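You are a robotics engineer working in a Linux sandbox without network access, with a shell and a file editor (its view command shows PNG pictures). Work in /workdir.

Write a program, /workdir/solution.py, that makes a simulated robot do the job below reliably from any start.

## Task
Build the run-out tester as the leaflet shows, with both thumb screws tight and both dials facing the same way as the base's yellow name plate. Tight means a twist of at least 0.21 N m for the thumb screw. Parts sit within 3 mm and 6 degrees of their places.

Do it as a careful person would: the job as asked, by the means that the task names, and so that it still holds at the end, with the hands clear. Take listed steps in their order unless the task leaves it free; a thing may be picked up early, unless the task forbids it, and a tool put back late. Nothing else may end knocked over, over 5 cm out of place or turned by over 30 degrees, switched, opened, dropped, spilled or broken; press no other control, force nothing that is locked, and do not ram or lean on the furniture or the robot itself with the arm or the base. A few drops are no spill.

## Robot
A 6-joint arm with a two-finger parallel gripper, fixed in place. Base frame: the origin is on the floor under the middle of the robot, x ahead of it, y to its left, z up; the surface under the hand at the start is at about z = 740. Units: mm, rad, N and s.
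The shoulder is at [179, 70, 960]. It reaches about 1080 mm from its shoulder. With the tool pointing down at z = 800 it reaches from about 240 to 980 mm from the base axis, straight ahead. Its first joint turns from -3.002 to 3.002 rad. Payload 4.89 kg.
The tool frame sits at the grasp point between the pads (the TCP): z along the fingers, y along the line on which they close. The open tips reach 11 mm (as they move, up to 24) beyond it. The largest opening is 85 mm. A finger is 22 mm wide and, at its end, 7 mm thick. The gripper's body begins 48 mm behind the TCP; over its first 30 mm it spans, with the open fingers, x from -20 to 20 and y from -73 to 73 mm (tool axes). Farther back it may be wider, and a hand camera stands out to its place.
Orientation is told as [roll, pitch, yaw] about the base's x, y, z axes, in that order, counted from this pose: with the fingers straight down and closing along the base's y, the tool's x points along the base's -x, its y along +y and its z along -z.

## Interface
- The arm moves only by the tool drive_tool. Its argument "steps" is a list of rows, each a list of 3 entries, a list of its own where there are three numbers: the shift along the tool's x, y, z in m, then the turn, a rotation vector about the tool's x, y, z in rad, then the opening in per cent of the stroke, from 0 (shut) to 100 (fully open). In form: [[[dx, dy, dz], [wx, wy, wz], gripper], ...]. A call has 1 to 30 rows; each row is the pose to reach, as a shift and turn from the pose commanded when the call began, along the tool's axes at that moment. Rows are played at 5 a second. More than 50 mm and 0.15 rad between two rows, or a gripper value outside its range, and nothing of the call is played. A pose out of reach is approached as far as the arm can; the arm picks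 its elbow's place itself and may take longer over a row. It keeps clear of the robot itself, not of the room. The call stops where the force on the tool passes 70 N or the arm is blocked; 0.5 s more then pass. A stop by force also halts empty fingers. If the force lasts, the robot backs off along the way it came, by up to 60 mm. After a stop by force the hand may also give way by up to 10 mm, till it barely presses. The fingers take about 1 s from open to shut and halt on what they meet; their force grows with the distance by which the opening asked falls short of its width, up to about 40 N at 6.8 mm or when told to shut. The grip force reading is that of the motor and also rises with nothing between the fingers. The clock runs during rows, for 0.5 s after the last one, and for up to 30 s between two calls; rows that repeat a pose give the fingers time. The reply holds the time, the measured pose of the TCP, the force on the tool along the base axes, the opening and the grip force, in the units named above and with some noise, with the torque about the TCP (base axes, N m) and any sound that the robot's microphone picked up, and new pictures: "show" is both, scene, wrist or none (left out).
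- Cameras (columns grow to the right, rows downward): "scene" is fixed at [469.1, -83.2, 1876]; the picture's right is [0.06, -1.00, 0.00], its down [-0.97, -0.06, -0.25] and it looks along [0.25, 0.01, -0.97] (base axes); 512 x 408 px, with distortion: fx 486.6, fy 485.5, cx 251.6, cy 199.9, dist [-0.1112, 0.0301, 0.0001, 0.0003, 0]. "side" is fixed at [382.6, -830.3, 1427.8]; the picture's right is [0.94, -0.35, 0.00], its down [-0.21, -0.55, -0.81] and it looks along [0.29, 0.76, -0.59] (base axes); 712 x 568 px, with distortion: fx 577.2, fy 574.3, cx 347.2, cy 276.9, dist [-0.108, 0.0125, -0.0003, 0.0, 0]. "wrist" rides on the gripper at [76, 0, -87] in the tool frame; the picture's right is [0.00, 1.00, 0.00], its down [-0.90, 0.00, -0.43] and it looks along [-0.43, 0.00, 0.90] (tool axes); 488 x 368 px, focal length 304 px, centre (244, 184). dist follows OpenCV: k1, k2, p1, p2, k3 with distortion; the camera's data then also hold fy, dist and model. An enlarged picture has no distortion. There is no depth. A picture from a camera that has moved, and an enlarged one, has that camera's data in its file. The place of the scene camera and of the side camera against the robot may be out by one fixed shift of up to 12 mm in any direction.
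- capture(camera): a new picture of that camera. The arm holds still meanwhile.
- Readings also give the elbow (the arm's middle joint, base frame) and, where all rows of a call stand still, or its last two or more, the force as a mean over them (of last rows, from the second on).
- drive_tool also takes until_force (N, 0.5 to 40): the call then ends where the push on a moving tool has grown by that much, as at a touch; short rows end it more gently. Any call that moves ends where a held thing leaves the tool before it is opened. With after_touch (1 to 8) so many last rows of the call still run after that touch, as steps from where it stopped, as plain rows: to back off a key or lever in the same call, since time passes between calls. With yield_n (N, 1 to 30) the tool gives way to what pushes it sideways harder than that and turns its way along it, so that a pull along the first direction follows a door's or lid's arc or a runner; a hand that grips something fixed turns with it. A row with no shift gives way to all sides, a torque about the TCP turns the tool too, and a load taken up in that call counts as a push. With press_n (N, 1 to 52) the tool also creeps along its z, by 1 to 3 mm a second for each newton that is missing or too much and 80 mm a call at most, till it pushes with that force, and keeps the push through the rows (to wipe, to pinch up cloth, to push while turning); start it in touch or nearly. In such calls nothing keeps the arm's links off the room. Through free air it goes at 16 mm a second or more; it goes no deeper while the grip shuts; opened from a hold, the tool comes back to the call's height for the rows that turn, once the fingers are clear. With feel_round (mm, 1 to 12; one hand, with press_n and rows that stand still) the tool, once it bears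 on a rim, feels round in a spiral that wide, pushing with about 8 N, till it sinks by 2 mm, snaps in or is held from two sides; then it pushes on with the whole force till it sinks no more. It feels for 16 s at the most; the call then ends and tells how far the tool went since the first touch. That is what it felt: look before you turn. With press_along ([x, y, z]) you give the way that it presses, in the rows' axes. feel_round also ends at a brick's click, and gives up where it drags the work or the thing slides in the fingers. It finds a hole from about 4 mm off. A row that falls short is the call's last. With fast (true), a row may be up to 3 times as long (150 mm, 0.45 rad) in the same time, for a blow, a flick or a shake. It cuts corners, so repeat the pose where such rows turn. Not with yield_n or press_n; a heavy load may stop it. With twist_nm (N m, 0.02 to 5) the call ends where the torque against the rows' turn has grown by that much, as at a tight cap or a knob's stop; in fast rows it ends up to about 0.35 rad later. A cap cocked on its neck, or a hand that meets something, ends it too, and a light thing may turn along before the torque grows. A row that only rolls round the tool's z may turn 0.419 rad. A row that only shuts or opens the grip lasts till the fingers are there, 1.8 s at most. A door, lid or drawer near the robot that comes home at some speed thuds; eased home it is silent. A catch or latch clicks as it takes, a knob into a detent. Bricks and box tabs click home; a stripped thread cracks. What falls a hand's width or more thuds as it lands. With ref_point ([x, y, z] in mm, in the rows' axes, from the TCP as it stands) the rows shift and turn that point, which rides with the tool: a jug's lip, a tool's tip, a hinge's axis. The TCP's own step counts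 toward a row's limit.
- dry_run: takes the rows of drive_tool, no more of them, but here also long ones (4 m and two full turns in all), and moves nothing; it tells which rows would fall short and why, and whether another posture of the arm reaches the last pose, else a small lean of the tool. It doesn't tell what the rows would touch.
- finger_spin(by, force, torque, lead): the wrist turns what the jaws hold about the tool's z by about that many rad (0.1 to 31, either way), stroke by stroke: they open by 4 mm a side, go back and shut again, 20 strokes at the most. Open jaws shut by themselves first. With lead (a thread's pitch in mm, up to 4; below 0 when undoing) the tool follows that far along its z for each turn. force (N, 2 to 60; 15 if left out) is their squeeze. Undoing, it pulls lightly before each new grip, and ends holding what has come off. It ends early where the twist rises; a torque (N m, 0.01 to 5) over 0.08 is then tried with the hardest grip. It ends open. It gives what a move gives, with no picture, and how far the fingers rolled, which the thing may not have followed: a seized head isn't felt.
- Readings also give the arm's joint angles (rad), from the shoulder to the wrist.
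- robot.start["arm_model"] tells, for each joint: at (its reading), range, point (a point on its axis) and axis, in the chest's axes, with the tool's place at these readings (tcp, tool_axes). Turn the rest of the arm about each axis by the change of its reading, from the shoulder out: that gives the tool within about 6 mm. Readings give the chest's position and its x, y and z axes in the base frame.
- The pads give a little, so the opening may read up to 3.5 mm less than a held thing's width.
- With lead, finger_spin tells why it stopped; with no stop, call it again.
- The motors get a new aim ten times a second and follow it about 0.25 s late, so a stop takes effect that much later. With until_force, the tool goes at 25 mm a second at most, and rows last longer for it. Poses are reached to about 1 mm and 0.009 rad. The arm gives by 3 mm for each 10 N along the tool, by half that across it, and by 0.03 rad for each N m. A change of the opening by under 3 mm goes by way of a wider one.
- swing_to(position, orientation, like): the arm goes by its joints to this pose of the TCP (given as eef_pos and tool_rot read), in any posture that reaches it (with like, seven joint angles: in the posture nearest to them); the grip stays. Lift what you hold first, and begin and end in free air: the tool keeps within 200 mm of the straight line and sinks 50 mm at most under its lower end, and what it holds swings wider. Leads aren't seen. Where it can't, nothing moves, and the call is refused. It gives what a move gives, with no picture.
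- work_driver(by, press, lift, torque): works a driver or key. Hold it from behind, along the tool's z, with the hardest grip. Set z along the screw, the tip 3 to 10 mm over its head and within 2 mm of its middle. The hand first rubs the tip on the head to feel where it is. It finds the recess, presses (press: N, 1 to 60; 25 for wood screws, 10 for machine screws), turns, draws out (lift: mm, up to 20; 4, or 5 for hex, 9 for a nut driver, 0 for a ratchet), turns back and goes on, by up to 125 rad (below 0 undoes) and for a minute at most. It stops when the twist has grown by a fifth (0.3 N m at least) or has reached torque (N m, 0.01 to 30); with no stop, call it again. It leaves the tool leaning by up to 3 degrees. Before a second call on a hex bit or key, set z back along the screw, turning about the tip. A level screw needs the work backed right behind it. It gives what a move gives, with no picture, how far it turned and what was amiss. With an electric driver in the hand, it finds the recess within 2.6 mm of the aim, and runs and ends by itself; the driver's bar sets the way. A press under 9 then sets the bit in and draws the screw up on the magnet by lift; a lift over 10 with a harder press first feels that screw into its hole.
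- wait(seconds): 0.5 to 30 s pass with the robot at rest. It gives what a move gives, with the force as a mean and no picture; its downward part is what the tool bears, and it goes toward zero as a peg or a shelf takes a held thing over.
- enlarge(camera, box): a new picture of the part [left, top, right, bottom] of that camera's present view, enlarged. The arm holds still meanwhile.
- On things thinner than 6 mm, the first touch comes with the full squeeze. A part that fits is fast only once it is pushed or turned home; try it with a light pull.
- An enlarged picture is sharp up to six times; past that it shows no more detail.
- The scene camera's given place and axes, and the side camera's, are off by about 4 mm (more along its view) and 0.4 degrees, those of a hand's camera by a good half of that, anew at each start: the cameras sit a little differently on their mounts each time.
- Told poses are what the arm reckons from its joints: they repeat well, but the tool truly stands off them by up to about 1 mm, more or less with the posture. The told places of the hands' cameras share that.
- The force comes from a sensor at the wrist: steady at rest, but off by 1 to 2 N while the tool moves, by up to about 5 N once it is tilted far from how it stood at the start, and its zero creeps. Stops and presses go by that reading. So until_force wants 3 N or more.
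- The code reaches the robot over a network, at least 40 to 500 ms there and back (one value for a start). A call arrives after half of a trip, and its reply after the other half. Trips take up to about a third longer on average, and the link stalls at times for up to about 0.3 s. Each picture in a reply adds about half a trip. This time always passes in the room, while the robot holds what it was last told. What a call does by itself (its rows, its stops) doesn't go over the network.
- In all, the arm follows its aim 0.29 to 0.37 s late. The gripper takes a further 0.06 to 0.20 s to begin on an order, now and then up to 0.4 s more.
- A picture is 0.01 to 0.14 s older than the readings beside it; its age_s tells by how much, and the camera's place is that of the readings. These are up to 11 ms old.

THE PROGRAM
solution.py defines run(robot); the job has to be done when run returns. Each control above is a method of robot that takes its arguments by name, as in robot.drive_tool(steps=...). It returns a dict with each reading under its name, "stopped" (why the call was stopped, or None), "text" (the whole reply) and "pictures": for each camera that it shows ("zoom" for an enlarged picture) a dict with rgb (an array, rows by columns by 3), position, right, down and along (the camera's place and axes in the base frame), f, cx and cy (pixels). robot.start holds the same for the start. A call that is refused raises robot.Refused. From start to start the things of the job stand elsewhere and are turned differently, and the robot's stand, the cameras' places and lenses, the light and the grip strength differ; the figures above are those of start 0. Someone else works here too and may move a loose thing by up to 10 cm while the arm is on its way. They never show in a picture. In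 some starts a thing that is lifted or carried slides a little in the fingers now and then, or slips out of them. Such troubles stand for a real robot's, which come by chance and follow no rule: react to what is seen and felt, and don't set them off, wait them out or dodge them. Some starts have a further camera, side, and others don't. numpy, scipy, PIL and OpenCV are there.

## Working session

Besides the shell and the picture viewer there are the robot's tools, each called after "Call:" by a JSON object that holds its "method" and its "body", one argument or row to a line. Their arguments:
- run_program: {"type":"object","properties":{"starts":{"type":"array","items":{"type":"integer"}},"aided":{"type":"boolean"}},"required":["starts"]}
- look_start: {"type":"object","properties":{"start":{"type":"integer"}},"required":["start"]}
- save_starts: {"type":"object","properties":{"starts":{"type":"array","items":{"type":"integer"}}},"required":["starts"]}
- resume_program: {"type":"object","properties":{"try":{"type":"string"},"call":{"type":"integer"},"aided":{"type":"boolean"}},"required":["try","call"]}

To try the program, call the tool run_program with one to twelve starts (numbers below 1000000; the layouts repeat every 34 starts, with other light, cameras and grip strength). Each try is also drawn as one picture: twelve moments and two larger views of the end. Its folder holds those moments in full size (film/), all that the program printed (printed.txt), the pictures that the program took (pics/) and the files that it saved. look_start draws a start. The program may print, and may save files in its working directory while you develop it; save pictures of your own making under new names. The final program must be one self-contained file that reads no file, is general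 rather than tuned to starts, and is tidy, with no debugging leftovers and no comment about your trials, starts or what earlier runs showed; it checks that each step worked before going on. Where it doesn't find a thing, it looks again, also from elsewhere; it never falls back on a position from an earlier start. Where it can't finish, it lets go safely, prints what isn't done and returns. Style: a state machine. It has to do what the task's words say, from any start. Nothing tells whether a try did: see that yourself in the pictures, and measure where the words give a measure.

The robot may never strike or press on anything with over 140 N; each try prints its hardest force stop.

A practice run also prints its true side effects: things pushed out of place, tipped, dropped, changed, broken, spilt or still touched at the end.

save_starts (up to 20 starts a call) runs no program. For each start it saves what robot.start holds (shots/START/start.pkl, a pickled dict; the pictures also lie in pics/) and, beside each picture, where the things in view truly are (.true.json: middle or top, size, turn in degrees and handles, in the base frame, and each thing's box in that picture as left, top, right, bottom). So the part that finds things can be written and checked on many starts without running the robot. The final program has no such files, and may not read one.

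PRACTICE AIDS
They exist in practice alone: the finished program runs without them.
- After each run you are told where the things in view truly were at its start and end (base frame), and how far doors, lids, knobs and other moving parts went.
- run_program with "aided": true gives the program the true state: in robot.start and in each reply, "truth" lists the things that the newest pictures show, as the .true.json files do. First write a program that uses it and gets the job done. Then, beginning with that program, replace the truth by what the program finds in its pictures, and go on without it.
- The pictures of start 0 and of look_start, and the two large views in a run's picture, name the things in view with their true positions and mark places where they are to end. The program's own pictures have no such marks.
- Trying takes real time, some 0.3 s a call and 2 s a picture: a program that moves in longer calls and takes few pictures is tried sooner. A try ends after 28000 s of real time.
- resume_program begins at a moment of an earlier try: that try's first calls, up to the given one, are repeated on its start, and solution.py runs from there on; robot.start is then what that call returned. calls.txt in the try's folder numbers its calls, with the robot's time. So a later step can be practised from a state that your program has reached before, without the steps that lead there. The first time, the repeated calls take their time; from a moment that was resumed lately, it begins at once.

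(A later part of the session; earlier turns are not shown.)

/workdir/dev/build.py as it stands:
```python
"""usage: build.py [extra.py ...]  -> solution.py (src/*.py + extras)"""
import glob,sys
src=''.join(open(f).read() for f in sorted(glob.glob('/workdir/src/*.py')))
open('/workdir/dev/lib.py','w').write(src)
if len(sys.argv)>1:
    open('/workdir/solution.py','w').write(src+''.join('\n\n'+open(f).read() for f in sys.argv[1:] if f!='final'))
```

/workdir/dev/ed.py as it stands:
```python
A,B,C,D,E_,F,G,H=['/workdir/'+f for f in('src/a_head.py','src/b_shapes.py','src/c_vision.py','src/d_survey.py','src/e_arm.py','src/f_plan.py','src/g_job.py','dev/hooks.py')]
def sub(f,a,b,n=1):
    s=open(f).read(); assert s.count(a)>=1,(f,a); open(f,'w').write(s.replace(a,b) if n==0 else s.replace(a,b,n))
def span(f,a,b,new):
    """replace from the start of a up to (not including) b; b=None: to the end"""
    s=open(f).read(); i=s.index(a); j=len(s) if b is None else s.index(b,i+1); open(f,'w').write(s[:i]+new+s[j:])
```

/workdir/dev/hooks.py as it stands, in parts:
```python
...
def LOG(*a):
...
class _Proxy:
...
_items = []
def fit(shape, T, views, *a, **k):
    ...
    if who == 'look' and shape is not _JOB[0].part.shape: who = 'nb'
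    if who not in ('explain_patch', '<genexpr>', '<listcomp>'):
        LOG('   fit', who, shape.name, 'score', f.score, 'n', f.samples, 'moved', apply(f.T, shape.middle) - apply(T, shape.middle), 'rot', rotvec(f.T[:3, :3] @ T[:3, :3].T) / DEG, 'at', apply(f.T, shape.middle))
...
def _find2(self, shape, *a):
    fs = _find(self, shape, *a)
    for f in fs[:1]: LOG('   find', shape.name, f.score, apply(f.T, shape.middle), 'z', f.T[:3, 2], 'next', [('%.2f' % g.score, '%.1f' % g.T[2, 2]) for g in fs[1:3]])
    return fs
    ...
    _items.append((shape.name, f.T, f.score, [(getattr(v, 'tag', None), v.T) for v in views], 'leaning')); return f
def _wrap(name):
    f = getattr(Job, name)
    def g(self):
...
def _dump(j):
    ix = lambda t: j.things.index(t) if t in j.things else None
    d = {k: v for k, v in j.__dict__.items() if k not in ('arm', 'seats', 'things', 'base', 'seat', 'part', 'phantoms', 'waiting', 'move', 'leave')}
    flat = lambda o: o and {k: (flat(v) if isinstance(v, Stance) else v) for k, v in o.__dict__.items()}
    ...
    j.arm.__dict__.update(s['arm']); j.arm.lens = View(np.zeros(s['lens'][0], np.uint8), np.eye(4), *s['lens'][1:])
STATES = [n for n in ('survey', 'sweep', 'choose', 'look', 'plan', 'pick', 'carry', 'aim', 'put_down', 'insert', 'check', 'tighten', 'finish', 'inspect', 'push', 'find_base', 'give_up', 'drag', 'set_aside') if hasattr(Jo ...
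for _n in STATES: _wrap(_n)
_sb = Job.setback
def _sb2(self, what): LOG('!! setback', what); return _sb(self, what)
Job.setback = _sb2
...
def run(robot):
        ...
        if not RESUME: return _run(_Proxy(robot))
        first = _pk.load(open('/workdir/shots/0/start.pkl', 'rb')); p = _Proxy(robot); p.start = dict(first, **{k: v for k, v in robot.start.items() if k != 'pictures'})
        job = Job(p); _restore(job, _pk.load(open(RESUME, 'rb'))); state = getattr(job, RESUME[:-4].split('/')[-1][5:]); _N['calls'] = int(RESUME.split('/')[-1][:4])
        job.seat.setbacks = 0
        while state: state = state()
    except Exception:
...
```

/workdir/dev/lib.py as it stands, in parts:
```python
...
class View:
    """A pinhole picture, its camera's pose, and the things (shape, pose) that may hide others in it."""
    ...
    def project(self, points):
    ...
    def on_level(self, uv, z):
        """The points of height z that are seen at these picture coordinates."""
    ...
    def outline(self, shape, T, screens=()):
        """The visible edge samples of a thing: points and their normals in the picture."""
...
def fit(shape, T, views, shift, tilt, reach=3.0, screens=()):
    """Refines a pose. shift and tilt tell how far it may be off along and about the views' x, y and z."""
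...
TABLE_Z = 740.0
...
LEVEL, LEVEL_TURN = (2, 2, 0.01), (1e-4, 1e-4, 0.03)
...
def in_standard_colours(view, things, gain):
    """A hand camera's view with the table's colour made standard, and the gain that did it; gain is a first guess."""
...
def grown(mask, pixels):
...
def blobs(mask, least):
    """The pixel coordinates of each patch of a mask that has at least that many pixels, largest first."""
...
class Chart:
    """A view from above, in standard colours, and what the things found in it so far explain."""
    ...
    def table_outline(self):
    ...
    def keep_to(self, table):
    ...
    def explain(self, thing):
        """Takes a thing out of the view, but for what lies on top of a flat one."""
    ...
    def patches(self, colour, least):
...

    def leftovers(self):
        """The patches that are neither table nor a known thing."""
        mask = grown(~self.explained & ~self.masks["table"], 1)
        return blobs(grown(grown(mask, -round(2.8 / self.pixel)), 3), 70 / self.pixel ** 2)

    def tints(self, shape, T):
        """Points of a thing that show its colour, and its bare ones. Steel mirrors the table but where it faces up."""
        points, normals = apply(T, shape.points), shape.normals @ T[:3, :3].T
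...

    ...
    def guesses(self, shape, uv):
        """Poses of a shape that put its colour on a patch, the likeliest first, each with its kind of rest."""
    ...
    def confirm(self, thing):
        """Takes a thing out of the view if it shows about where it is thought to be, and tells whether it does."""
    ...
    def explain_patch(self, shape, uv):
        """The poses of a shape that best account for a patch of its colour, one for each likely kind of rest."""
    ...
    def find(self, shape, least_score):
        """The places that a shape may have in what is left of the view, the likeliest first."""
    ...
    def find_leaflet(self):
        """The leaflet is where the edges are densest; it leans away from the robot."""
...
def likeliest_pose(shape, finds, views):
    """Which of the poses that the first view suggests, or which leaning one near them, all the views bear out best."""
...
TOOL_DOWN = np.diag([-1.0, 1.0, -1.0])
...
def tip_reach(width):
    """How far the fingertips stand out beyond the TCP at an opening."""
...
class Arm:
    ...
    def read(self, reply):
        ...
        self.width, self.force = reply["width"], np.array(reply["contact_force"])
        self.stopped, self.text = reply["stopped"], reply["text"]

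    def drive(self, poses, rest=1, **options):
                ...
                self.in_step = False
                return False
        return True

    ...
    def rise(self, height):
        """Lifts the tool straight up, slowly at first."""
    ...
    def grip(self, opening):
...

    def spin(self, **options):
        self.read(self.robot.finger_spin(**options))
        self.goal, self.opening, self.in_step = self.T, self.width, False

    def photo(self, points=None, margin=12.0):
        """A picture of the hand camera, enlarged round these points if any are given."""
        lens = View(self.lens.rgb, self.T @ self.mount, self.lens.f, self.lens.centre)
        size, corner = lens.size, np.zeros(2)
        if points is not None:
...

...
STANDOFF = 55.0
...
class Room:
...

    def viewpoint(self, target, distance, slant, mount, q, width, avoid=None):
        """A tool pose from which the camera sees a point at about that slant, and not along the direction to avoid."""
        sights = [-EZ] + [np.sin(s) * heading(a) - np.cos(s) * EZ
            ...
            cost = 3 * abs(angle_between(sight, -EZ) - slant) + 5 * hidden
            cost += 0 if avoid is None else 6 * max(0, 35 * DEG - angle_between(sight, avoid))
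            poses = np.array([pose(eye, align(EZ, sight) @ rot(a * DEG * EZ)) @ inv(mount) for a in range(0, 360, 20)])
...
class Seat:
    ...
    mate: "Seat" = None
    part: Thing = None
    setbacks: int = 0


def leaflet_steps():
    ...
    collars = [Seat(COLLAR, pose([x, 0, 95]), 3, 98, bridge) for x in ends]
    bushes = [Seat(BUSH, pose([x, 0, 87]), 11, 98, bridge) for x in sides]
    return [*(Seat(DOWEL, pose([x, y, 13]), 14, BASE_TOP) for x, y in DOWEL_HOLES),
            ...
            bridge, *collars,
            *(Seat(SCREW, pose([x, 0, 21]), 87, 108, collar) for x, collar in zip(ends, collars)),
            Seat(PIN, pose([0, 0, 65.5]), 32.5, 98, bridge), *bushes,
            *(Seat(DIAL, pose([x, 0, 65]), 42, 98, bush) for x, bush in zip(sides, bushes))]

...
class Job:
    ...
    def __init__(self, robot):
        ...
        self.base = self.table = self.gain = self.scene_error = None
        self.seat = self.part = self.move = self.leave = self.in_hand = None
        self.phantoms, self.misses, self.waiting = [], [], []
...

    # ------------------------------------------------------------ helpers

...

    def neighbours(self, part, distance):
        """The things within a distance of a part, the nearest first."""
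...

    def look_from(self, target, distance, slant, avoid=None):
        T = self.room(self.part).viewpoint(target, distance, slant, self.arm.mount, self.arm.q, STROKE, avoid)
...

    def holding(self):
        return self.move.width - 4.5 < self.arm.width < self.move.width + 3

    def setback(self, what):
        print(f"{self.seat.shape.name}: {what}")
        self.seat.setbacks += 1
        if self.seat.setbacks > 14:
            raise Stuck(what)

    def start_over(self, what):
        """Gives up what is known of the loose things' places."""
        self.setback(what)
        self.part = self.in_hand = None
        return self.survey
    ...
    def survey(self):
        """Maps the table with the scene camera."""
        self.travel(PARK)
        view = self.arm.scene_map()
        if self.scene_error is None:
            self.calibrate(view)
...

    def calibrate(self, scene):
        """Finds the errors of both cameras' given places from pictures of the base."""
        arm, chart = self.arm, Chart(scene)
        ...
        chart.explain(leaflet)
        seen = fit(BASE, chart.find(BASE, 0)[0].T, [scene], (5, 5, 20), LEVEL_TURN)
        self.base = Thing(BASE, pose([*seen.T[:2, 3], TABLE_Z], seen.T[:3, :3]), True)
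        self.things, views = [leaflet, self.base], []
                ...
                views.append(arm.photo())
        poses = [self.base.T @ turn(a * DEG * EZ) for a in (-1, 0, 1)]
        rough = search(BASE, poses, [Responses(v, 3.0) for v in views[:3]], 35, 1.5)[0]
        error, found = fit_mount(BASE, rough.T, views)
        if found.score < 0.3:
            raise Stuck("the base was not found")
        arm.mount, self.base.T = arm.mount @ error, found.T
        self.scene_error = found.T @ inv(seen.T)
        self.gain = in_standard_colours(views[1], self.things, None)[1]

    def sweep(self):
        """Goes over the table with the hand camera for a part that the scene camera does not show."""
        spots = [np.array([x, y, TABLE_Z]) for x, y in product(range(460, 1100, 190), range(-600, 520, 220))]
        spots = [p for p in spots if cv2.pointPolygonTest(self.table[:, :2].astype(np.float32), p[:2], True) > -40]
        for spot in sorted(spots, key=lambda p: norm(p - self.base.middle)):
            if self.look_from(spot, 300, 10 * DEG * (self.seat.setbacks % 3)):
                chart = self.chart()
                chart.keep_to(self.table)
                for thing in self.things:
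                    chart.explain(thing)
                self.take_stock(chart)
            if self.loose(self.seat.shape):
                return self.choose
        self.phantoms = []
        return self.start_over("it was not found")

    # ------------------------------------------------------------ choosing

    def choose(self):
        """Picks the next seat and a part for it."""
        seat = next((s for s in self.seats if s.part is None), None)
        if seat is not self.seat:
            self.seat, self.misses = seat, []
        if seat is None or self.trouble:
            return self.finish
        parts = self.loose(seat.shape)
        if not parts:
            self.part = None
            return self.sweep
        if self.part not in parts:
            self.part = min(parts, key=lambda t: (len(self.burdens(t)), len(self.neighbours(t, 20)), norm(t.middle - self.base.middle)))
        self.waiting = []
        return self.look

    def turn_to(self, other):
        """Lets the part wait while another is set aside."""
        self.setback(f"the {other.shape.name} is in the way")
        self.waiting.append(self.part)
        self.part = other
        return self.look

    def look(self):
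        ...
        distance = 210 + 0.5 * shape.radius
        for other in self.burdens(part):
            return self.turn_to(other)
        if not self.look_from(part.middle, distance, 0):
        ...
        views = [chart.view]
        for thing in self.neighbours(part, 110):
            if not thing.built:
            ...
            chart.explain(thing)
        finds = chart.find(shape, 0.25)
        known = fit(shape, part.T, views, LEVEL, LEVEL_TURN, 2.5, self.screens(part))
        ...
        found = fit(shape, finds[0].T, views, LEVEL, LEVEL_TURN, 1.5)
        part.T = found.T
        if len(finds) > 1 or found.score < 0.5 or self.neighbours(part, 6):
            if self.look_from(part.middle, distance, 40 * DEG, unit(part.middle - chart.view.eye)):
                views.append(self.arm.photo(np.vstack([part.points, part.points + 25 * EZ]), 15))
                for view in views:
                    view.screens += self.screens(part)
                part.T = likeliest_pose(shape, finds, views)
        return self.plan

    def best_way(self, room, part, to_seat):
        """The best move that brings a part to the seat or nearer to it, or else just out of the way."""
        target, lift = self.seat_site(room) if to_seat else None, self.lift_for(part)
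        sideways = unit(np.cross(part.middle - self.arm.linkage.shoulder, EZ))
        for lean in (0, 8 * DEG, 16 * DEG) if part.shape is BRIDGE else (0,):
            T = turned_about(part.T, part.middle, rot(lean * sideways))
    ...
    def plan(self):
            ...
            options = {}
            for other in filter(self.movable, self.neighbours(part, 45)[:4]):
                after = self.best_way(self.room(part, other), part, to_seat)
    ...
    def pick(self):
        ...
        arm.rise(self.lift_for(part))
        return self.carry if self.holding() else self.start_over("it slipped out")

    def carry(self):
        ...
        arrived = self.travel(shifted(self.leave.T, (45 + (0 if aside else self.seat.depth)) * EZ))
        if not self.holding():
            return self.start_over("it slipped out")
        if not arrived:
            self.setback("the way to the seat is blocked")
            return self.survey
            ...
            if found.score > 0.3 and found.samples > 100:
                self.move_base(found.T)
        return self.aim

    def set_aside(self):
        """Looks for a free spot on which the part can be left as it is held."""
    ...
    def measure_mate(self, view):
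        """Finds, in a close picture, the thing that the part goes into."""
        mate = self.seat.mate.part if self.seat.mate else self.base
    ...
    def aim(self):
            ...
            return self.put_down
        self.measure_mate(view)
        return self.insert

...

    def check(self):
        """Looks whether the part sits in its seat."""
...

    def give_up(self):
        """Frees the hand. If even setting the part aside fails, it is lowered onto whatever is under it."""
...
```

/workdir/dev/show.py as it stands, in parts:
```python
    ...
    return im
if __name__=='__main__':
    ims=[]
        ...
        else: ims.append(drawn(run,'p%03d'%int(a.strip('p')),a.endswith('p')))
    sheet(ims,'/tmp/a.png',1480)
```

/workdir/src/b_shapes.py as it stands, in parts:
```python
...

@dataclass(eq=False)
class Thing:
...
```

```bash
cd /workdir/dev && python3 - <<'E'
from ed import *
span(G,'PARK = ','@dataclass(eq=False)','''PARKS = [pose([200, -380, 1090], rot(-1.2 * EZ) @ TOOL_DOWN), pose([40, 450, 1090], rot(1.4 * EZ) @ TOOL_DOWN)]
# What is on the table, in the order in which it is best told apart.
STOCK = {BASE: 1, BRIDGE: 1, SCREW_RACK: 1, PIN_RACK: 1, DIAL: 2, CRADLE: 1, VEE: 2, SCREW: 2,
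         COLLAR: 2, PIN: 1, STOP: 1, BUSH: 2, PILLAR: 2, BAR: 1, DOWEL: 4}
DOUBTFUL = 0.4
BAR_PLAY = 6.0
# The screws' pitch, the way that they go when turned in, the least turn that this takes, and the twist to reach.
THREAD_PITCH, THREAD_LENGTH, THREAD_TURN, TIGHT = 1.0, 5.0, 20.0, 0.3


''')
sub(G,"Seat(SCREW, pose([x, 0, 21]), 87, 108, collar)","Seat(SCREW, pose([x, 0, 17.5]), 90.5, 108, collar)")
sub(G,"Seat(DIAL, pose([x, 0, 65]), 42,","Seat(DIAL, pose([x, 0, 65.5]), 42,")
sub(G,"Seat(BUSH, pose([x, 0, 87]), 11,","Seat(BUSH, pose([x, 0, 87.3]), 11,")
span(G,'''        self.seat = self.part = self.move =''','''    # ------------------------------------------------------------ helpers''','''        self.seat, self.parks = self.seats[0], list(PARKS)
        self.part = self.move = self.leave = self.in_hand = self.trouble = None
        self.phantoms, self.misses, self.waiting, self.spots, self.uncovered = [], [], [], [], []
        self.swept = self.inspected = False

''')
span(G,"    def holding(self):","    def setback(self",'''    def holding(self):
        return self.move.width - 4.5 < self.arm.width < self.move.width + 3

    def grip_trouble(self):
        """The state that deals with a grip that has gone wrong, or None."""
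        if self.arm.width < 2.5:
            return self.start_over("it slipped out")
        if not self.holding() and not self.move.aside:
            self.setback("it has turned in the fingers")
            return self.set_aside
        return None

''')
span(G,"    def setback(self","    def calibrate(",'''    def setback(self, what, weight=1):
        print(f"{self.seat.shape.name}: {what}")
        self.seat.setbacks += weight
        if self.seat.setbacks > 16:
            raise Stuck(what)

    def start_over(self, what, weight=1):
        """Gives up what is known of the part's place."""
        self.things = [t for t in self.things if t is not self.part or t.built]
        self.part = self.in_hand = None
        self.setback(what, weight)
        return self.survey

    # ------------------------------------------------------------ finding things

    def survey(self):
        """Maps the table with the scene camera."""
        self.travel(self.parks[0])
        view = self.arm.scene_map()
        if self.scene_error is None and not self.calibrate(view):
            self.parks.reverse()
            return self.start_over("the base was not found", 4)
        view.T = self.scene_error @ view.T
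        chart = Chart(view)
        leaflet = Thing(LEAFLET, chart.find_leaflet().T)
        chart.explain(leaflet)
        self.table = chart.table_outline()
        chart.keep_to(self.table)
        for base in chart.find(BASE, 0.45)[:1]:
            if gap(base.T, self.base.T)[0] > 3:
                self.move_base(base.T)
        built = [t for t in self.things if t.built]
        for thing in built:
            chart.explain(thing)
        stayed = [t for t in self.others() if not t.built and t.shape is not LEAFLET and t.trust == 1 and chart.confirm(t)]
        self.things = [leaflet, *built, *stayed] + [self.part] * (self.in_hand is not None)
        self.take_stock(chart, 0.28)
        self.spots = [t.middle for t in self.doubtful()] + [view.on_level(uv.mean(0), TABLE_Z + 25) for uv in chart.leftovers()[:5]]
        self.swept = False
        return self.choose if self.in_hand is None else self.carry

    def take_stock(self, chart, least_score):
        """Adds the missing things that a chart shows. Those of one colour vie for its patches, the larger ones first."""
        for colour in dict.fromkeys(shape.colour for shape in STOCK):
            while True:
                found = [Thing(shape, f.T, trust=f.score) for shape in self.missing() if shape.colour == colour
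                         for f in chart.find(shape, least_score)]
                found = [t for t in found if all(p.shape is not t.shape or norm(t.middle - p.middle) > 10 for p in self.phantoms)]
                if not found:
                    break
                self.things.append(max(found, key=lambda t: t.trust + 0.002 * t.shape.radius))
                chart.explain(self.things[-1])

    def account_for(self, chart, things):
        """Corrects the places of these things by a chart of the hand camera, and takes them out of it."""
        for thing in things:
            if not thing.built:
                found = fit(thing.shape, thing.T, [chart.view], (1.5, 1.5, 0.01), (1e-4, 1e-4, 0.005), 2.5, self.screens(thing))
                thing.T = found.T if found.score > 0.4 and found.samples > 40 else thing.T
            chart.explain(thing)

    def scan(self, spot, slant=0.0):
        """Looks round a spot with the hand camera, which overrules the map there, for the things that are missing."""
        if not self.look_from(spot, 290, slant):
            return
        chart = self.chart()
        chart.keep_to(self.table)
        self.things = [t for t in self.things if t.shape not in GRIPS or norm(t.middle - spot) > 60
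                       or t.trust >= (1 if t.shape.radius < 40 else DOUBTFUL)]
        self.account_for(chart, [t for t in self.things if norm(t.middle - spot) < 330 + t.shape.radius])
        self.take_stock(chart, 0.45)
        for uv in chart.leftovers()[:3]:
            shapes = [s for s in self.missing() if s in GRIPS and chart.has_colour(uv, s)]
            if shapes and norm(chart.view.on_level(uv.mean(0), spot[2]) - spot) < 120:
                self.examine(chart, uv, shapes)
        self.take_stock(chart, 0.28)

    def examine(self, chart, uv, shapes):
        """Looks at a patch from two more sides and adds the thing, of one of these shapes, that is propped up there."""
        charts, spot = [chart], chart.view.on_level(uv.mean(0), TABLE_Z + 25)
        for _ in range(2):
            if self.look_from(spot, 260, 35 * DEG, [unit(spot - c.view.eye) for c in charts]):
                charts.append(self.chart(spot + np.array([[0, 0, -25], [0, 0, 60]]), 60))
                for thing in self.things:
                    charts[-1].explain(thing)
        for c in charts:
            c.view.screens += self.screens()
        found, shape = max(((fit_propped(s, uv, charts), s) for s in shapes), key=lambda pair: pair[0].score)
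        if found.score > 0.33:
            self.things.append(Thing(shape, found.T))
            chart.explain(self.things[-1])

    def search(self):
        """Looks at the spots that the map leaves in doubt."""
        while self.spots and (self.missing() or self.doubtful()):
            self.scan(self.spots.pop(0))
        self.spots = []
        return self.choose

''')
sub(G,'''    def neighbours(self, part, distance):''','''    def doubtful(self):
        return [t for t in self.things if t.shape in GRIPS and t.trust < DOUBTFUL]

    def neighbours(self, part, distance):''')
sub(G,'''from pictures of the base."""''','''from pictures of the base. Tells whether it saw the base."""''')
sub(G,'''        seen = fit(BASE, chart.find(BASE, 0)[0].T, [scene], (5, 5, 20), LEVEL_TURN)
''','''        finds = chart.find(BASE, 0.2)
        if not finds:
            return False
        seen = fit(BASE, finds[0].T, [scene], (5, 5, 20), LEVEL_TURN)
''')
sub(G,'''        poses = [self.base.T @ turn(a * DEG * EZ) for a in (-1, 0, 1)]
''','''        if len(views) < 3:
            return False
        poses = [self.base.T @ turn(a * DEG * EZ) for a in (-1, 0, 1)]
''')
sub(G,'''            raise Stuck("the base was not found")
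''','''            return False
''')
span(G,'''        self.gain = in_standard_colours(views[1]''','''    # ------------------------------------------------------------ choosing''','''        self.gain = in_standard_colours(views[1], self.things, None)[1]
        return True

    def sweep(self):
        """Goes over the table with the hand camera for a missing part, and then lifts what it could lie under."""
        if not self.swept:
            self.swept, self.phantoms = True, []
            spots = [np.array([x, y, TABLE_Z]) for x, y in product(range(460, 1100, 190), range(-600, 520, 220))]
            spots = [p for p in spots if cv2.pointPolygonTest(self.table[:, :2].astype(np.float32), p[:2], True) > -40]
            for spot in sorted(spots, key=lambda p: norm(p - self.base.middle)):
                if not self.loose(self.seat.shape):
                    self.scan(spot, 12 * DEG * (self.seat.setbacks % 3))
            return self.choose
        for cover in self.loose(DIAL) + self.loose(BRIDGE):
            if cover not in self.uncovered:
                self.uncovered.append(cover)
                self.spots, self.waiting = [cover.middle], []
                return self.turn_to(cover)
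        self.parks.reverse()
        return self.start_over("it was not found", 5)

''')
span(G,'''        seat = next((s for s in self.seats''','''    def turn_to(''','''        seat = next((s for s in self.seats if s.part is None), None)
        if seat is None or self.trouble:
            return self.finish if self.trouble or self.inspected else self.inspect
        if seat is not self.seat:
            self.seat, self.misses = seat, []
        parts, self.waiting = self.loose(seat.shape), []
        if self.part not in parts:
            self.part = None
        if self.spots or not parts:
            return self.search if self.spots else self.sweep
        on_base = self.burdens(self.base)
        self.part = self.part or min(parts, key=lambda t: (
            t not in on_base, len(self.burdens(t)), len(self.neighbours(t, 20)), norm(t.middle - self.base.middle)))
        return self.look

    def obstacles(self):
        """The loose parts that lie on the part or, if that is on its way to its seat, on the base."""
        on_base = [] if self.waiting else [t for t in self.burdens(self.base) if t is not self.part]
        return self.burdens(self.part) + on_base

''')
sub(G,'''        for other in self.burdens(part):
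            return self.turn_to(other)''','''        for other in self.obstacles():
            return self.turn_to(other)''',0)
span(G,'''        for thing in self.neighbours(part, 110):''','''        finds = chart.find(shape, 0.25)''','''        self.account_for(chart, self.neighbours(part, 110))
''')
span(G,'''        part.T = found.T
        if len(finds) > 1''','''    def best_way(''','''        part.T = found.T
        if len(finds) > 1 or found.score < 0.5 or self.neighbours(part, 6):
            if self.look_from(part.middle, distance, 40 * DEG, [unit(part.middle - chart.view.eye)]):
                views.append(self.arm.photo(np.vstack([part.points, part.points + 25 * EZ]), 15))
                for view in views:
                    view.screens += self.screens(part)
                found = likeliest_pose(shape, finds, views)
        if found.score < 0.28 and part.trust < 1:
            self.phantoms.append(part)
            return self.start_over("its pose is not clear")
        part.T, part.trust = found.T, 1.0
        return self.plan

''')
sub(G,"def look_from(self, target, distance, slant, avoid=None):","def look_from(self, target, distance, slant, avoid=()):")
sub(F,"mount, q, width, avoid=None):","mount, q, width, avoid):")
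sub(F,"and not along the direction to avoid","and not along the directions to avoid")
sub(F,"            cost += 0 if avoid is None else 6 * max(0, 35 * DEG - angle_between(sight, avoid))","            cost += sum(6 * max(0, 35 * DEG - angle_between(sight, other)) for other in avoid)")
sub(D,'''    def tints(self, shape, T):''','''    def has_colour(self, uv, shape):
        """Whether a fair share of these pixels have a colour of a shape."""
        u, v = uv.astype(int).T
        return (self.masks[shape.colour] | self.masks["black"] & shape.trim.any())[v, u].mean() > 0.15

    def tints(self, shape, T):''')
sub(G,'''            for other in filter(self.movable, self.neighbours(part, 45)[:4]):''','''            around = self.neighbours(Thing(part.shape, self.seat_pose(self.seat)), 45) if to_seat and not self.move else []
            for other in [t for t in self.neighbours(part, 45)[:4] + around if self.movable(t) and t is not part]:''')
sub(G,'''        return self.carry if self.holding() else self.start_over("it slipped out")''','''        return self.grip_trouble() or self.carry''')
sub(G,'''        if not self.holding():
            return self.start_over("it slipped out")
        if not arrived:''','''        if state := self.grip_trouble():
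            return state
        if not arrived:''')
sub(G,'''        if not self.holding():
            return self.start_over("it slipped out")
        points = apply(''','''        if state := self.grip_trouble():
            return state
        points = apply(''')
sub(G,'''        """Finds, in a close picture, the thing that the part goes into."""''','''        """Finds, in a close picture, the thing that the part goes into. Tells whether it may be there."""''')
sub(G,'''            self.move_base(found.T)

    def aim(''','''            self.move_base(found.T)
        return found.score > 0.18 or found.samples < 50

    def aim(''')
sub(G,'''        self.measure_mate(view)
        return self.insert''','''        if not self.measure_mate(view) and seat.setbacks % 4 == 0:
            arm.rise(30)
            self.setback("the seat is not where it was")
            return self.survey
        return self.insert''')
sub(G,'''        if not self.holding():
            arm.rise(seat.depth + STANDOFF)
            return self.start_over("it slipped out")
''','''        if not self.holding():
            arm.rise(seat.depth + STANDOFF)
            return self.grip_trouble() or self.aim
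''')
span(G,"    def check(self):","    def give_up(",'''    def find_in_seat(self, views, play):
        """Updates the part's pose from pictures of its seat, and tells whether it sits right."""
        part, T = self.part, self.seat_pose(self.seat)
        fits = {z: fit(part.shape, shifted(T, z * EZ), views, (play, play, 3), (0.005, 0.005, 0.1), 2.0, self.screens(part))
                for z in (0, 4, 8, 13)}
        found = fits[max(fits, key=lambda z: fits[z].score - 0.08 * (z > 0))]
        right = found.score > 0.28 and found.T[2, 3] < T[2, 3] + 2 + play and gap(found.T, T)[1] < 4 * DEG
        part.T = pose([*found.T[:2, 3], T[2, 3]], T[:3, :3]) if right else found.T
        return right

    def sits_right(self):
        """Whether the part sits right, as seen from above and from the side."""
        points, views = apply(self.seat_pose(self.seat), self.part.shape.points), []
        for slant in (0, 40 * DEG):
            if self.look_from(points.mean(0), 210 + 0.5 * self.part.shape.radius, slant):
                views.append(self.arm.photo(points, 20))
        return not views or self.find_in_seat(views, 1.0)

    def check(self):
        """Looks whether the part sits in its seat. A dial, whose facing counts, and any part in doubt get a closer look."""
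        seat, part = self.seat, self.part
        points = apply(self.seat_pose(seat), part.shape.points)
        if not (part.shape is not DIAL and self.find_in_seat([self.arm.photo(points, 16)], 0.2) or self.sits_right()):
            self.setback("it does not sit right")
            return self.look
        part.built, seat.part = True, part
        return self.tighten if seat.shape is SCREW else self.choose

    def tighten(self):
        """Grips the screw's head from above and turns it down until it is tight."""
        arm, part = self.arm, self.part
        head = apply(part.T, 110 * EZ) + (tip_reach(29.6) - 7) * EZ
        T = pose(head, rot((azimuth(head - arm.linkage.shoulder) - 0.2) * EZ) @ TOOL_DOWN)
        if self.travel(shifted(T, 40 * EZ), 42):
            found = fit(SCREW, part.T, [arm.photo(part.points)], (1.5, 1.5, 0.3), 1e-4, 2.0, self.screens(part))
            T = shifted(T, (found.T - part.T)[:3, 3] * [1, 1, 0] * (found.score > 0.3))
            arm.line(T, 4.0, until_force=6)
        if gap(arm.T, T)[0] > 3:
            self.setback("its head cannot be reached", 3)
            return self.tighten
        turned = 0
        while True:
            rolled, tight = arm.spin(by=31, force=15, torque=TIGHT, lead=THREAD_PITCH)
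            turned += rolled
            if tight and turned > THREAD_TURN:
                break
            if tight:
                self.setback("it jams before it is down", 4)
                turned -= arm.spin(by=-4, force=15, lead=-THREAD_PITCH)[0]
                arm.grip(42)
            elif turned > 3 * THREAD_TURN or rolled < 1:
                self.setback("it is not tight yet", 3)
        arm.rise(STANDOFF)
        part.T, self.seat.tight = shifted(part.T, -THREAD_LENGTH * EZ), True
        return self.choose

    def inspect(self):
        """Looks once more at the first dial, beside which the second was set."""
        self.seat, self.inspected = self.seats[-2], True
        self.part = self.seat.part
        if self.sits_right():
            return self.finish
        self.part.built, self.seat.part = False, None
        self.setback("it has been disturbed")
        return self.look

''')
sub(G,'''    part: Thing = None
    setbacks''','''    part: Thing = None
    tight: bool = False
    setbacks''')
sub(G,'''        self.travel(PARK)
        undone = [seat.shape.name for seat in self.seats if seat.part is None]
''','''        if self.arm.width < 60 and self.arm.T[2, 3] < TABLE_Z + 200:
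            self.arm.rise(STANDOFF)
        self.travel(self.parks[0])
        undone = [seat.shape.name + (" (not tight)" if seat.part else "") for seat in self.seats
                  if seat.part is None or seat.shape is SCREW and not seat.tight]
''')
span(E_,"    def spin(self","    def photo(",'''    def spin(self, **options):
        """Turns what the jaws are round. Returns how far they rolled, and whether the twist asked for was reached."""
        reply = self.robot.finger_spin(**options)
        self.read(reply)
        self.goal, self.opening, self.in_step = self.T, self.width, False
        return abs(reply["fingers rolled"]), "rose to the torque asked for" in (self.stopped or "")

''')
sub(E_,'''        self.stopped, self.text = reply["stopped"], reply["text"]''','''        self.stopped = reply["stopped"]''')
# ---------------- hooks
sub(H,"'push', 'find_base',","'search', 'scan_',")
sub(H,"if who not in ('explain_patch', '<genexpr>', '<listcomp>'):","if who == 'account_for': who = 'nb'\n    if who == '<dictcomp>' or who == 'find_in_seat': who = 'check'\n    if who not in ('explain_patch', '<genexpr>', '<listcomp>'):")
sub(H,"def _sb2(self, what): LOG('!! setback', what); return _sb(self, what)","def _sb2(self, what, w=1): LOG('!! setback', what); return _sb(self, what, w)")
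sub(H,"'phantoms', 'waiting', 'move', 'leave')}","'phantoms', 'waiting', 'move', 'leave', 'uncovered', 'spots')}")
sub(H,"def _wrap(name):","""_prop = fit_propped
def fit_propped(shape, uv, charts):
    _pk.dump((shape.name, uv, [c.view.tag for c in charts], [(t.shape.name, t.T) for t in _JOB[0].things]), open('propped%03d_%s.pkl' % (_N['photo'], shape.name[-3:]), 'wb'))
    t = _tm.time(); f = _prop(shape, uv, charts); LOG('   propped', shape.name, f.score, apply(f.T, shape.middle), 'z', f.T[:3, 2], '%.0f s' % (_tm.time() - t))
    _items.append((shape.name, f.T, f.score, [(c.view.tag, c.view.T) for c in charts], 'propped')); return f
_stock = Job.take_stock
def _stock2(self, chart, least):
    n = list(self.things); _stock(self, chart, least)
    new = [t for t in self.things if t not in n]
    if new or self.missing(): LOG('   stock', '; '.join('%s %.2f %s' % (t.shape.name.split()[-1], t.trust, np.rint(t.middle).astype(int)) for t in new), 'MISSING' if self.missing() else '', *[s.name for s in self.missing()])
Job.take_stock = _stock2
def _wrap(name):""")
sub(H,"    for f in fs[:1]: LOG('   find'","    for f in fs[:_sys._getframe(1).f_code.co_name == 'look']: LOG('   find'")
sub(H,"        job.seat.setbacks = 0\n","        job.seat.setbacks = 0; job.arm.read(p.wait(seconds=0.5))\n")
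E
cat > /tmp/look.py <<'E'
# look-only mode: looks at and plans for every part, moves nothing
def run(robot):
    try:
        job = Job(_Proxy(robot)); job.survey(); job.search()
        _pk.dump(job.arm.robot.truth, open('truth.pkl', 'wb'))
        job.turn_to = lambda other: LOG('   would move', other.shape.name, 'first')
        for seat in job.seats:
            job.seat = seat; parts = job.loose(seat.shape)
            if not parts: LOG('NONE', seat.shape.name); continue
            job.part = part = min(parts, key=lambda t: (len(job.burdens(t)), len(job.neighbours(t, 20))))
            job.waiting, job.move = [], None; ob = job.obstacles; job.obstacles = lambda: []
            nxt = job.look(); job.obstacles = ob
            if job.part is None: LOG('LOST', seat.shape.name); continue
            tr = [t for t in job.arm.robot.truth or [] if 'middle' in t]
            LOG('POSE', part.shape.name, part.middle, 'z', part.T[:3, 2], 'nb', [t.shape.name for t in job.neighbours(part, 4)])
            job.plan()
            if job.part is None: LOG('LOST', seat.shape.name); job.things.append(part)
            _pk.dump((part.shape.name, part.T), open('pose%02d.pkl' % job.seats.index(seat), 'wb'))
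            GHOSTS.append(Thing(part.shape, part.T, True))
            job.things[job.things.index(part)] = GHOSTS[-1]; seat.part = Thing(seat.shape, job.seat_pose(seat), True)
    except Exception:
        LOG(_tb.format_exc()); print(_tb.format_exc()[-600:])
GHOSTS = []
E
python3 build.py && cat > t7.py <<'E'
"""survey on saved maps"""
from show import *
import multiprocessing as mp, types
def maps():
    m={}
    for f in glob.glob('/tmp/mos*.pkl'): m[int(f[8:-4])]=f
    for f in sorted(glob.glob('/workdir/runs/*/views/p001.pkl')):
        if pickle.load(open(f,'rb')).get('scene'): m[int(f.split('start')[1].split('/')[0])]=f
    return m
def load_map(n):
    f=maps()[n]
    if 'mos' in f: rgb,T,f,c=pickle.load(open(f,'rb')); return View(rgb.astype(np.float32),T,f,c)
    return view(f.split('/')[3],'p001')
def one(n):
    t0=time.process_time(); v=load_map(n); ch=Chart(v); f=ch.find_leaflet(); ch.explain(Thing(LEAFLET,f.T)); ch.keep_to(ch.table_outline()); out='%2d'%n
    j=Job(types.SimpleNamespace(start=pickle.load(open('/workdir/shots/0/start.pkl','rb')))); j.take_stock(ch,0.28)
    for shape in STOCK: out+=' '+shape.name.split()[-1][:4]+''.join(' %02d'%(100*t.trust) for t in j.things if t.shape is shape)
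    im=np.clip(v.rgb,0,255).astype(np.uint8); L=ch.leftovers()
    for uv in L: cv2.rectangle(im,tuple(uv.min(0).astype(int)-6),tuple(uv.max(0).astype(int)+6),(255,0,0),3)
    out+=' L '+str([int(len(uv)*ch.pixel**2) for uv in L])+' '+str([s.name for s in j.missing()])+' %.0fs'%(time.process_time()-t0)
    for th in ch.things:
        for u,w in v.project(v.outline(th.shape,th.T)[0])[0]: cv2.circle(im,(int(u),int(w)),1,(0,255,0),-1)
    cv2.putText(im,str(n),(150,80),0,3,(255,0,0),6)
    return out,im[:1050,100:1950]
if __name__=='__main__':
    ns=list(map(int,sys.argv[1:])) or sorted(maps())
    R=mp.Pool(2).map(one,ns,1); k=.8 if len(ns)<3 else .4 if len(ns)<7 else .27
    print('\n'.join(r[0] for r in R)); sheet([cv2.resize(r[1],None,fx=k,fy=k,interpolation=cv2.INTER_AREA) for r in R],'/tmp/a.png',1510)
E
python3 t7.py 0 3 5 6 10 18
```

```text
 0 base 74 brid 75 rack 55 rack 75 dial 69 66 crad 69 bloc 76 72 scre 54 54 coll 72 71 pin 64 stop 62 bush 74 72 pill 73 66 bar 70 dowe 59 48 47 46 L [] [] 34s
 3 base 75 brid 79 rack 74 rack 72 dial 63 61 crad 75 bloc 65 61 scre 63 57 coll 73 72 pin 66 stop 74 bush 71 pill 74 60 bar 74 dowe 54 47 47 42 L [427, 313] ['bush'] 37s
 5 base 71 brid 73 rack 61 rack 74 dial 63 54 crad 70 bloc 65 60 scre 59 58 coll 74 28 pin 64 stop 65 bush 68 68 pill 64 61 bar 57 dowe 52 51 45 39 L [] [] 37s
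 6 base 70 brid 69 rack 53 rack 56 dial 63 62 crad 68 bloc 72 69 scre 58 58 coll 72 70 pin 63 stop 74 bush 71 68 pill 62 62 bar 53 dowe 53 50 41 33 L [] [] 35s
10 base 74 brid 75 rack 59 rack 60 dial 66 62 crad 68 bloc 78 70 scre 59 59 coll 74 71 pin 62 stop bush 70 68 pill 67 64 bar 70 dowe 46 46 45 38 L [439] ['end stop'] 29s
18 base 65 brid 69 rack 50 rack 57 dial 64 crad 69 bloc 66 65 scre 54 42 coll 71 68 pin 63 stop 59 bush 77 70 pill 63 59 bar 59 dowe 46 43 43 40 L [] ['dial'] 28s
```

```bash
cd /workdir/dev && cat > t8.py <<'E'
from t7 import *
v=load_map(3); ch=Chart(v)
for uv in ch.patches('brass',80/ch.pixel**2):
    p=v.on_level(uv.mean(0),760)
    if norm(p[:2]-[601,-433])<30:
        print(p,len(uv)); g=ch.guesses(BUSH,uv); print([(round(float(a),2),k) for a,_,k in g[:4]]); print([(f.score,apply(f.T,BUSH.middle)) for f in ch.explain_patch(BUSH,uv)])
tb=ch.table_outline(); print(tb[:,:2].round().tolist())
f=ch.find_leaflet(); ch.explain(Thing(LEAFLET,f.T)); ch.keep_to(ch.table_outline())
print([(len(uv),v.on_level(uv.mean(0),760).round()) for uv in ch.patches('brass',80/ch.pixel**2)])
print([(f.score,apply(f.T,BUSH.middle)) for f in ch.find(BUSH,0)])
E
python3 t8.py
```

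```text
[ 603.62 -438.71  760.  ] 742
[(0.84, 0), (0.82, 3), (0.68, 2), (0.68, 1)]
[(np.float32(0.7136106), array([ 602.81, -440.36,  750.  ])), (np.float32(0.43836364), array([ 601.67, -443.33,  750.  ])), (np.float32(0.3564951), array([ 603.04, -441.74,  750.  ]))]
[[334.0, -539.0], [327.0, -538.0], [327.0, -534.0], [327.0, 111.0], [329.0, 602.0], [331.0, 611.0], [333.0, 620.0], [1015.0, 620.0], [1140.0, 592.0], [1160.0, 45.0], [1160.0, -218.0], [1141.0, -533.0], [1140.0, -537.0], [1019.0, -538.0], [424.0, -539.0]]
[(1166, array([656.,  53., 760.])), (1156, array([701., 486., 760.])), (742, array([ 604., -439.,  760.]))]
[(np.float32(0.7136106), array([ 602.81, -440.36,  750.  ])), (np.float32(0.44663015), array([649.78,  61.74, 750.  ])), (np.float32(0.43836364), array([ 601.67, -443.33,  750.  ])), (np.float32(0.36176053), array([700.53, 497.32, 750.  ])), (np.float32(0.35890847), array([660.14,  61.31, 749.34])), (np.float32(0.3564951), array([ 603.04, -441.74,  750.  ])), (np.float32(0.35587674), array([655.57,  54.34, 750.  ])), (np.float32(0.34864098), array([698.92, 495.51, 750.  ])), (np.float32(0.34411472), array([655.58,  60.33, 750.  ])), (np.float32(0.32554263), array([699.92, 498.52, 749.34])), (np.float32(0.32530788), array([698.48, 495.55, 750.  ]))]
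```

```bash
cd /workdir/dev && python3 - <<'E'
from ed import *
span(D,"    def leftovers(self):","    def has_colour(",'''    def leftovers(self):
        """The patches that are neither table nor a known thing; thin ones count only if they have a strong colour."""
        mask = grown(grown(~self.explained & ~self.masks["table"], 1), -round(2.8 / self.pixel))
        strong = np.any([self.masks[colour] for colour in ("black", "red", "orange", "brass")], 0) & ~self.explained
        return blobs(grown(mask | grown(strong, -round(1 / self.pixel)), round(2 / self.pixel)), 90 / self.pixel ** 2)

''')
E
python3 build.py && python3 t7.py 1 3 9 10 11 18
```

```text
 1 base 76 brid 74 rack 61 rack 67 dial 63 53 crad 74 bloc 66 65 scre 63 63 coll 73 34 pin 62 stop 76 bush 72 69 pill 74 68 bar 73 dowe 48 47 43 43 L [] [] 34s
 3 base 75 brid 79 rack 74 rack 72 dial 63 61 crad 75 bloc 65 61 scre 63 57 coll 73 72 pin 66 stop 74 bush 71 pill 74 60 bar 74 dowe 54 47 47 42 L [1990, 687, 474, 289, 169, 98] ['bush'] 40s
 9 base 70 brid 77 rack 70 rack 75 dial 61 57 crad 51 bloc 65 63 scre 58 55 coll 71 69 pin 64 stop 73 bush 65 62 pill 76 73 bar 70 dowe 47 45 44 35 L [615, 433, 328, 144, 126] [] 42s
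10 base 74 brid 75 rack 59 rack 60 dial 66 62 crad 68 bloc 78 70 scre 59 59 coll 74 71 pin 62 stop bush 70 68 pill 67 64 bar 70 dowe 46 46 45 38 L [559, 111] ['end stop'] 36s
11 base 74 brid 79 rack 62 rack 71 dial 68 63 crad 68 bloc 75 64 scre 70 60 coll 73 71 pin 68 stop 67 bush 71 67 pill 71 68 bar 70 dowe 55 50 48 47 L [203, 117, 105] [] 36s
18 base 65 brid 69 rack 50 rack 57 dial 64 crad 69 bloc 66 65 scre 54 42 coll 71 68 pin 63 stop 59 bush 77 70 pill 63 59 bar 59 dowe 46 43 43 40 L [] ['dial'] 36s
```

```bash
cd /workdir; wc -l src/*.py dev/*.py; ls runs | tail -20
```

```text
   100 src/a_head.py
   222 src/b_shapes.py
   183 src/c_vision.py
   416 src/d_survey.py
   179 src/e_arm.py
   337 src/f_plan.py
   651 src/g_job.py
    37 dev/brief.py
     6 dev/build.py
    36 dev/dims.py
     6 dev/ed.py
   120 dev/hooks.py
  2088 dev/lib.py
    12 dev/mont.py
    13 dev/mos0.py
     8 dev/ph.py
     9 dev/plan0.py
    36 dev/refine.py
    15 dev/s.py
    39 dev/show.py
    18 dev/t1.py
    12 dev/t2.py
    47 dev/t3.py
    18 dev/t4.py
    13 dev/t5.py
    11 dev/t6.py
    28 dev/t7.py
    10 dev/t8.py
    28 dev/util.py
    55 dev/xlib.py
  4753 total
005_start1
005_start18
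005_start2
005_start3
005_start6
005_start9
006_start2
007_start2
007_start4
008_start3
009_start0
009_start3
009_start5
009_start8
010_start0
010_start10
010_start3
010_start5
011_start11
012_start3
```

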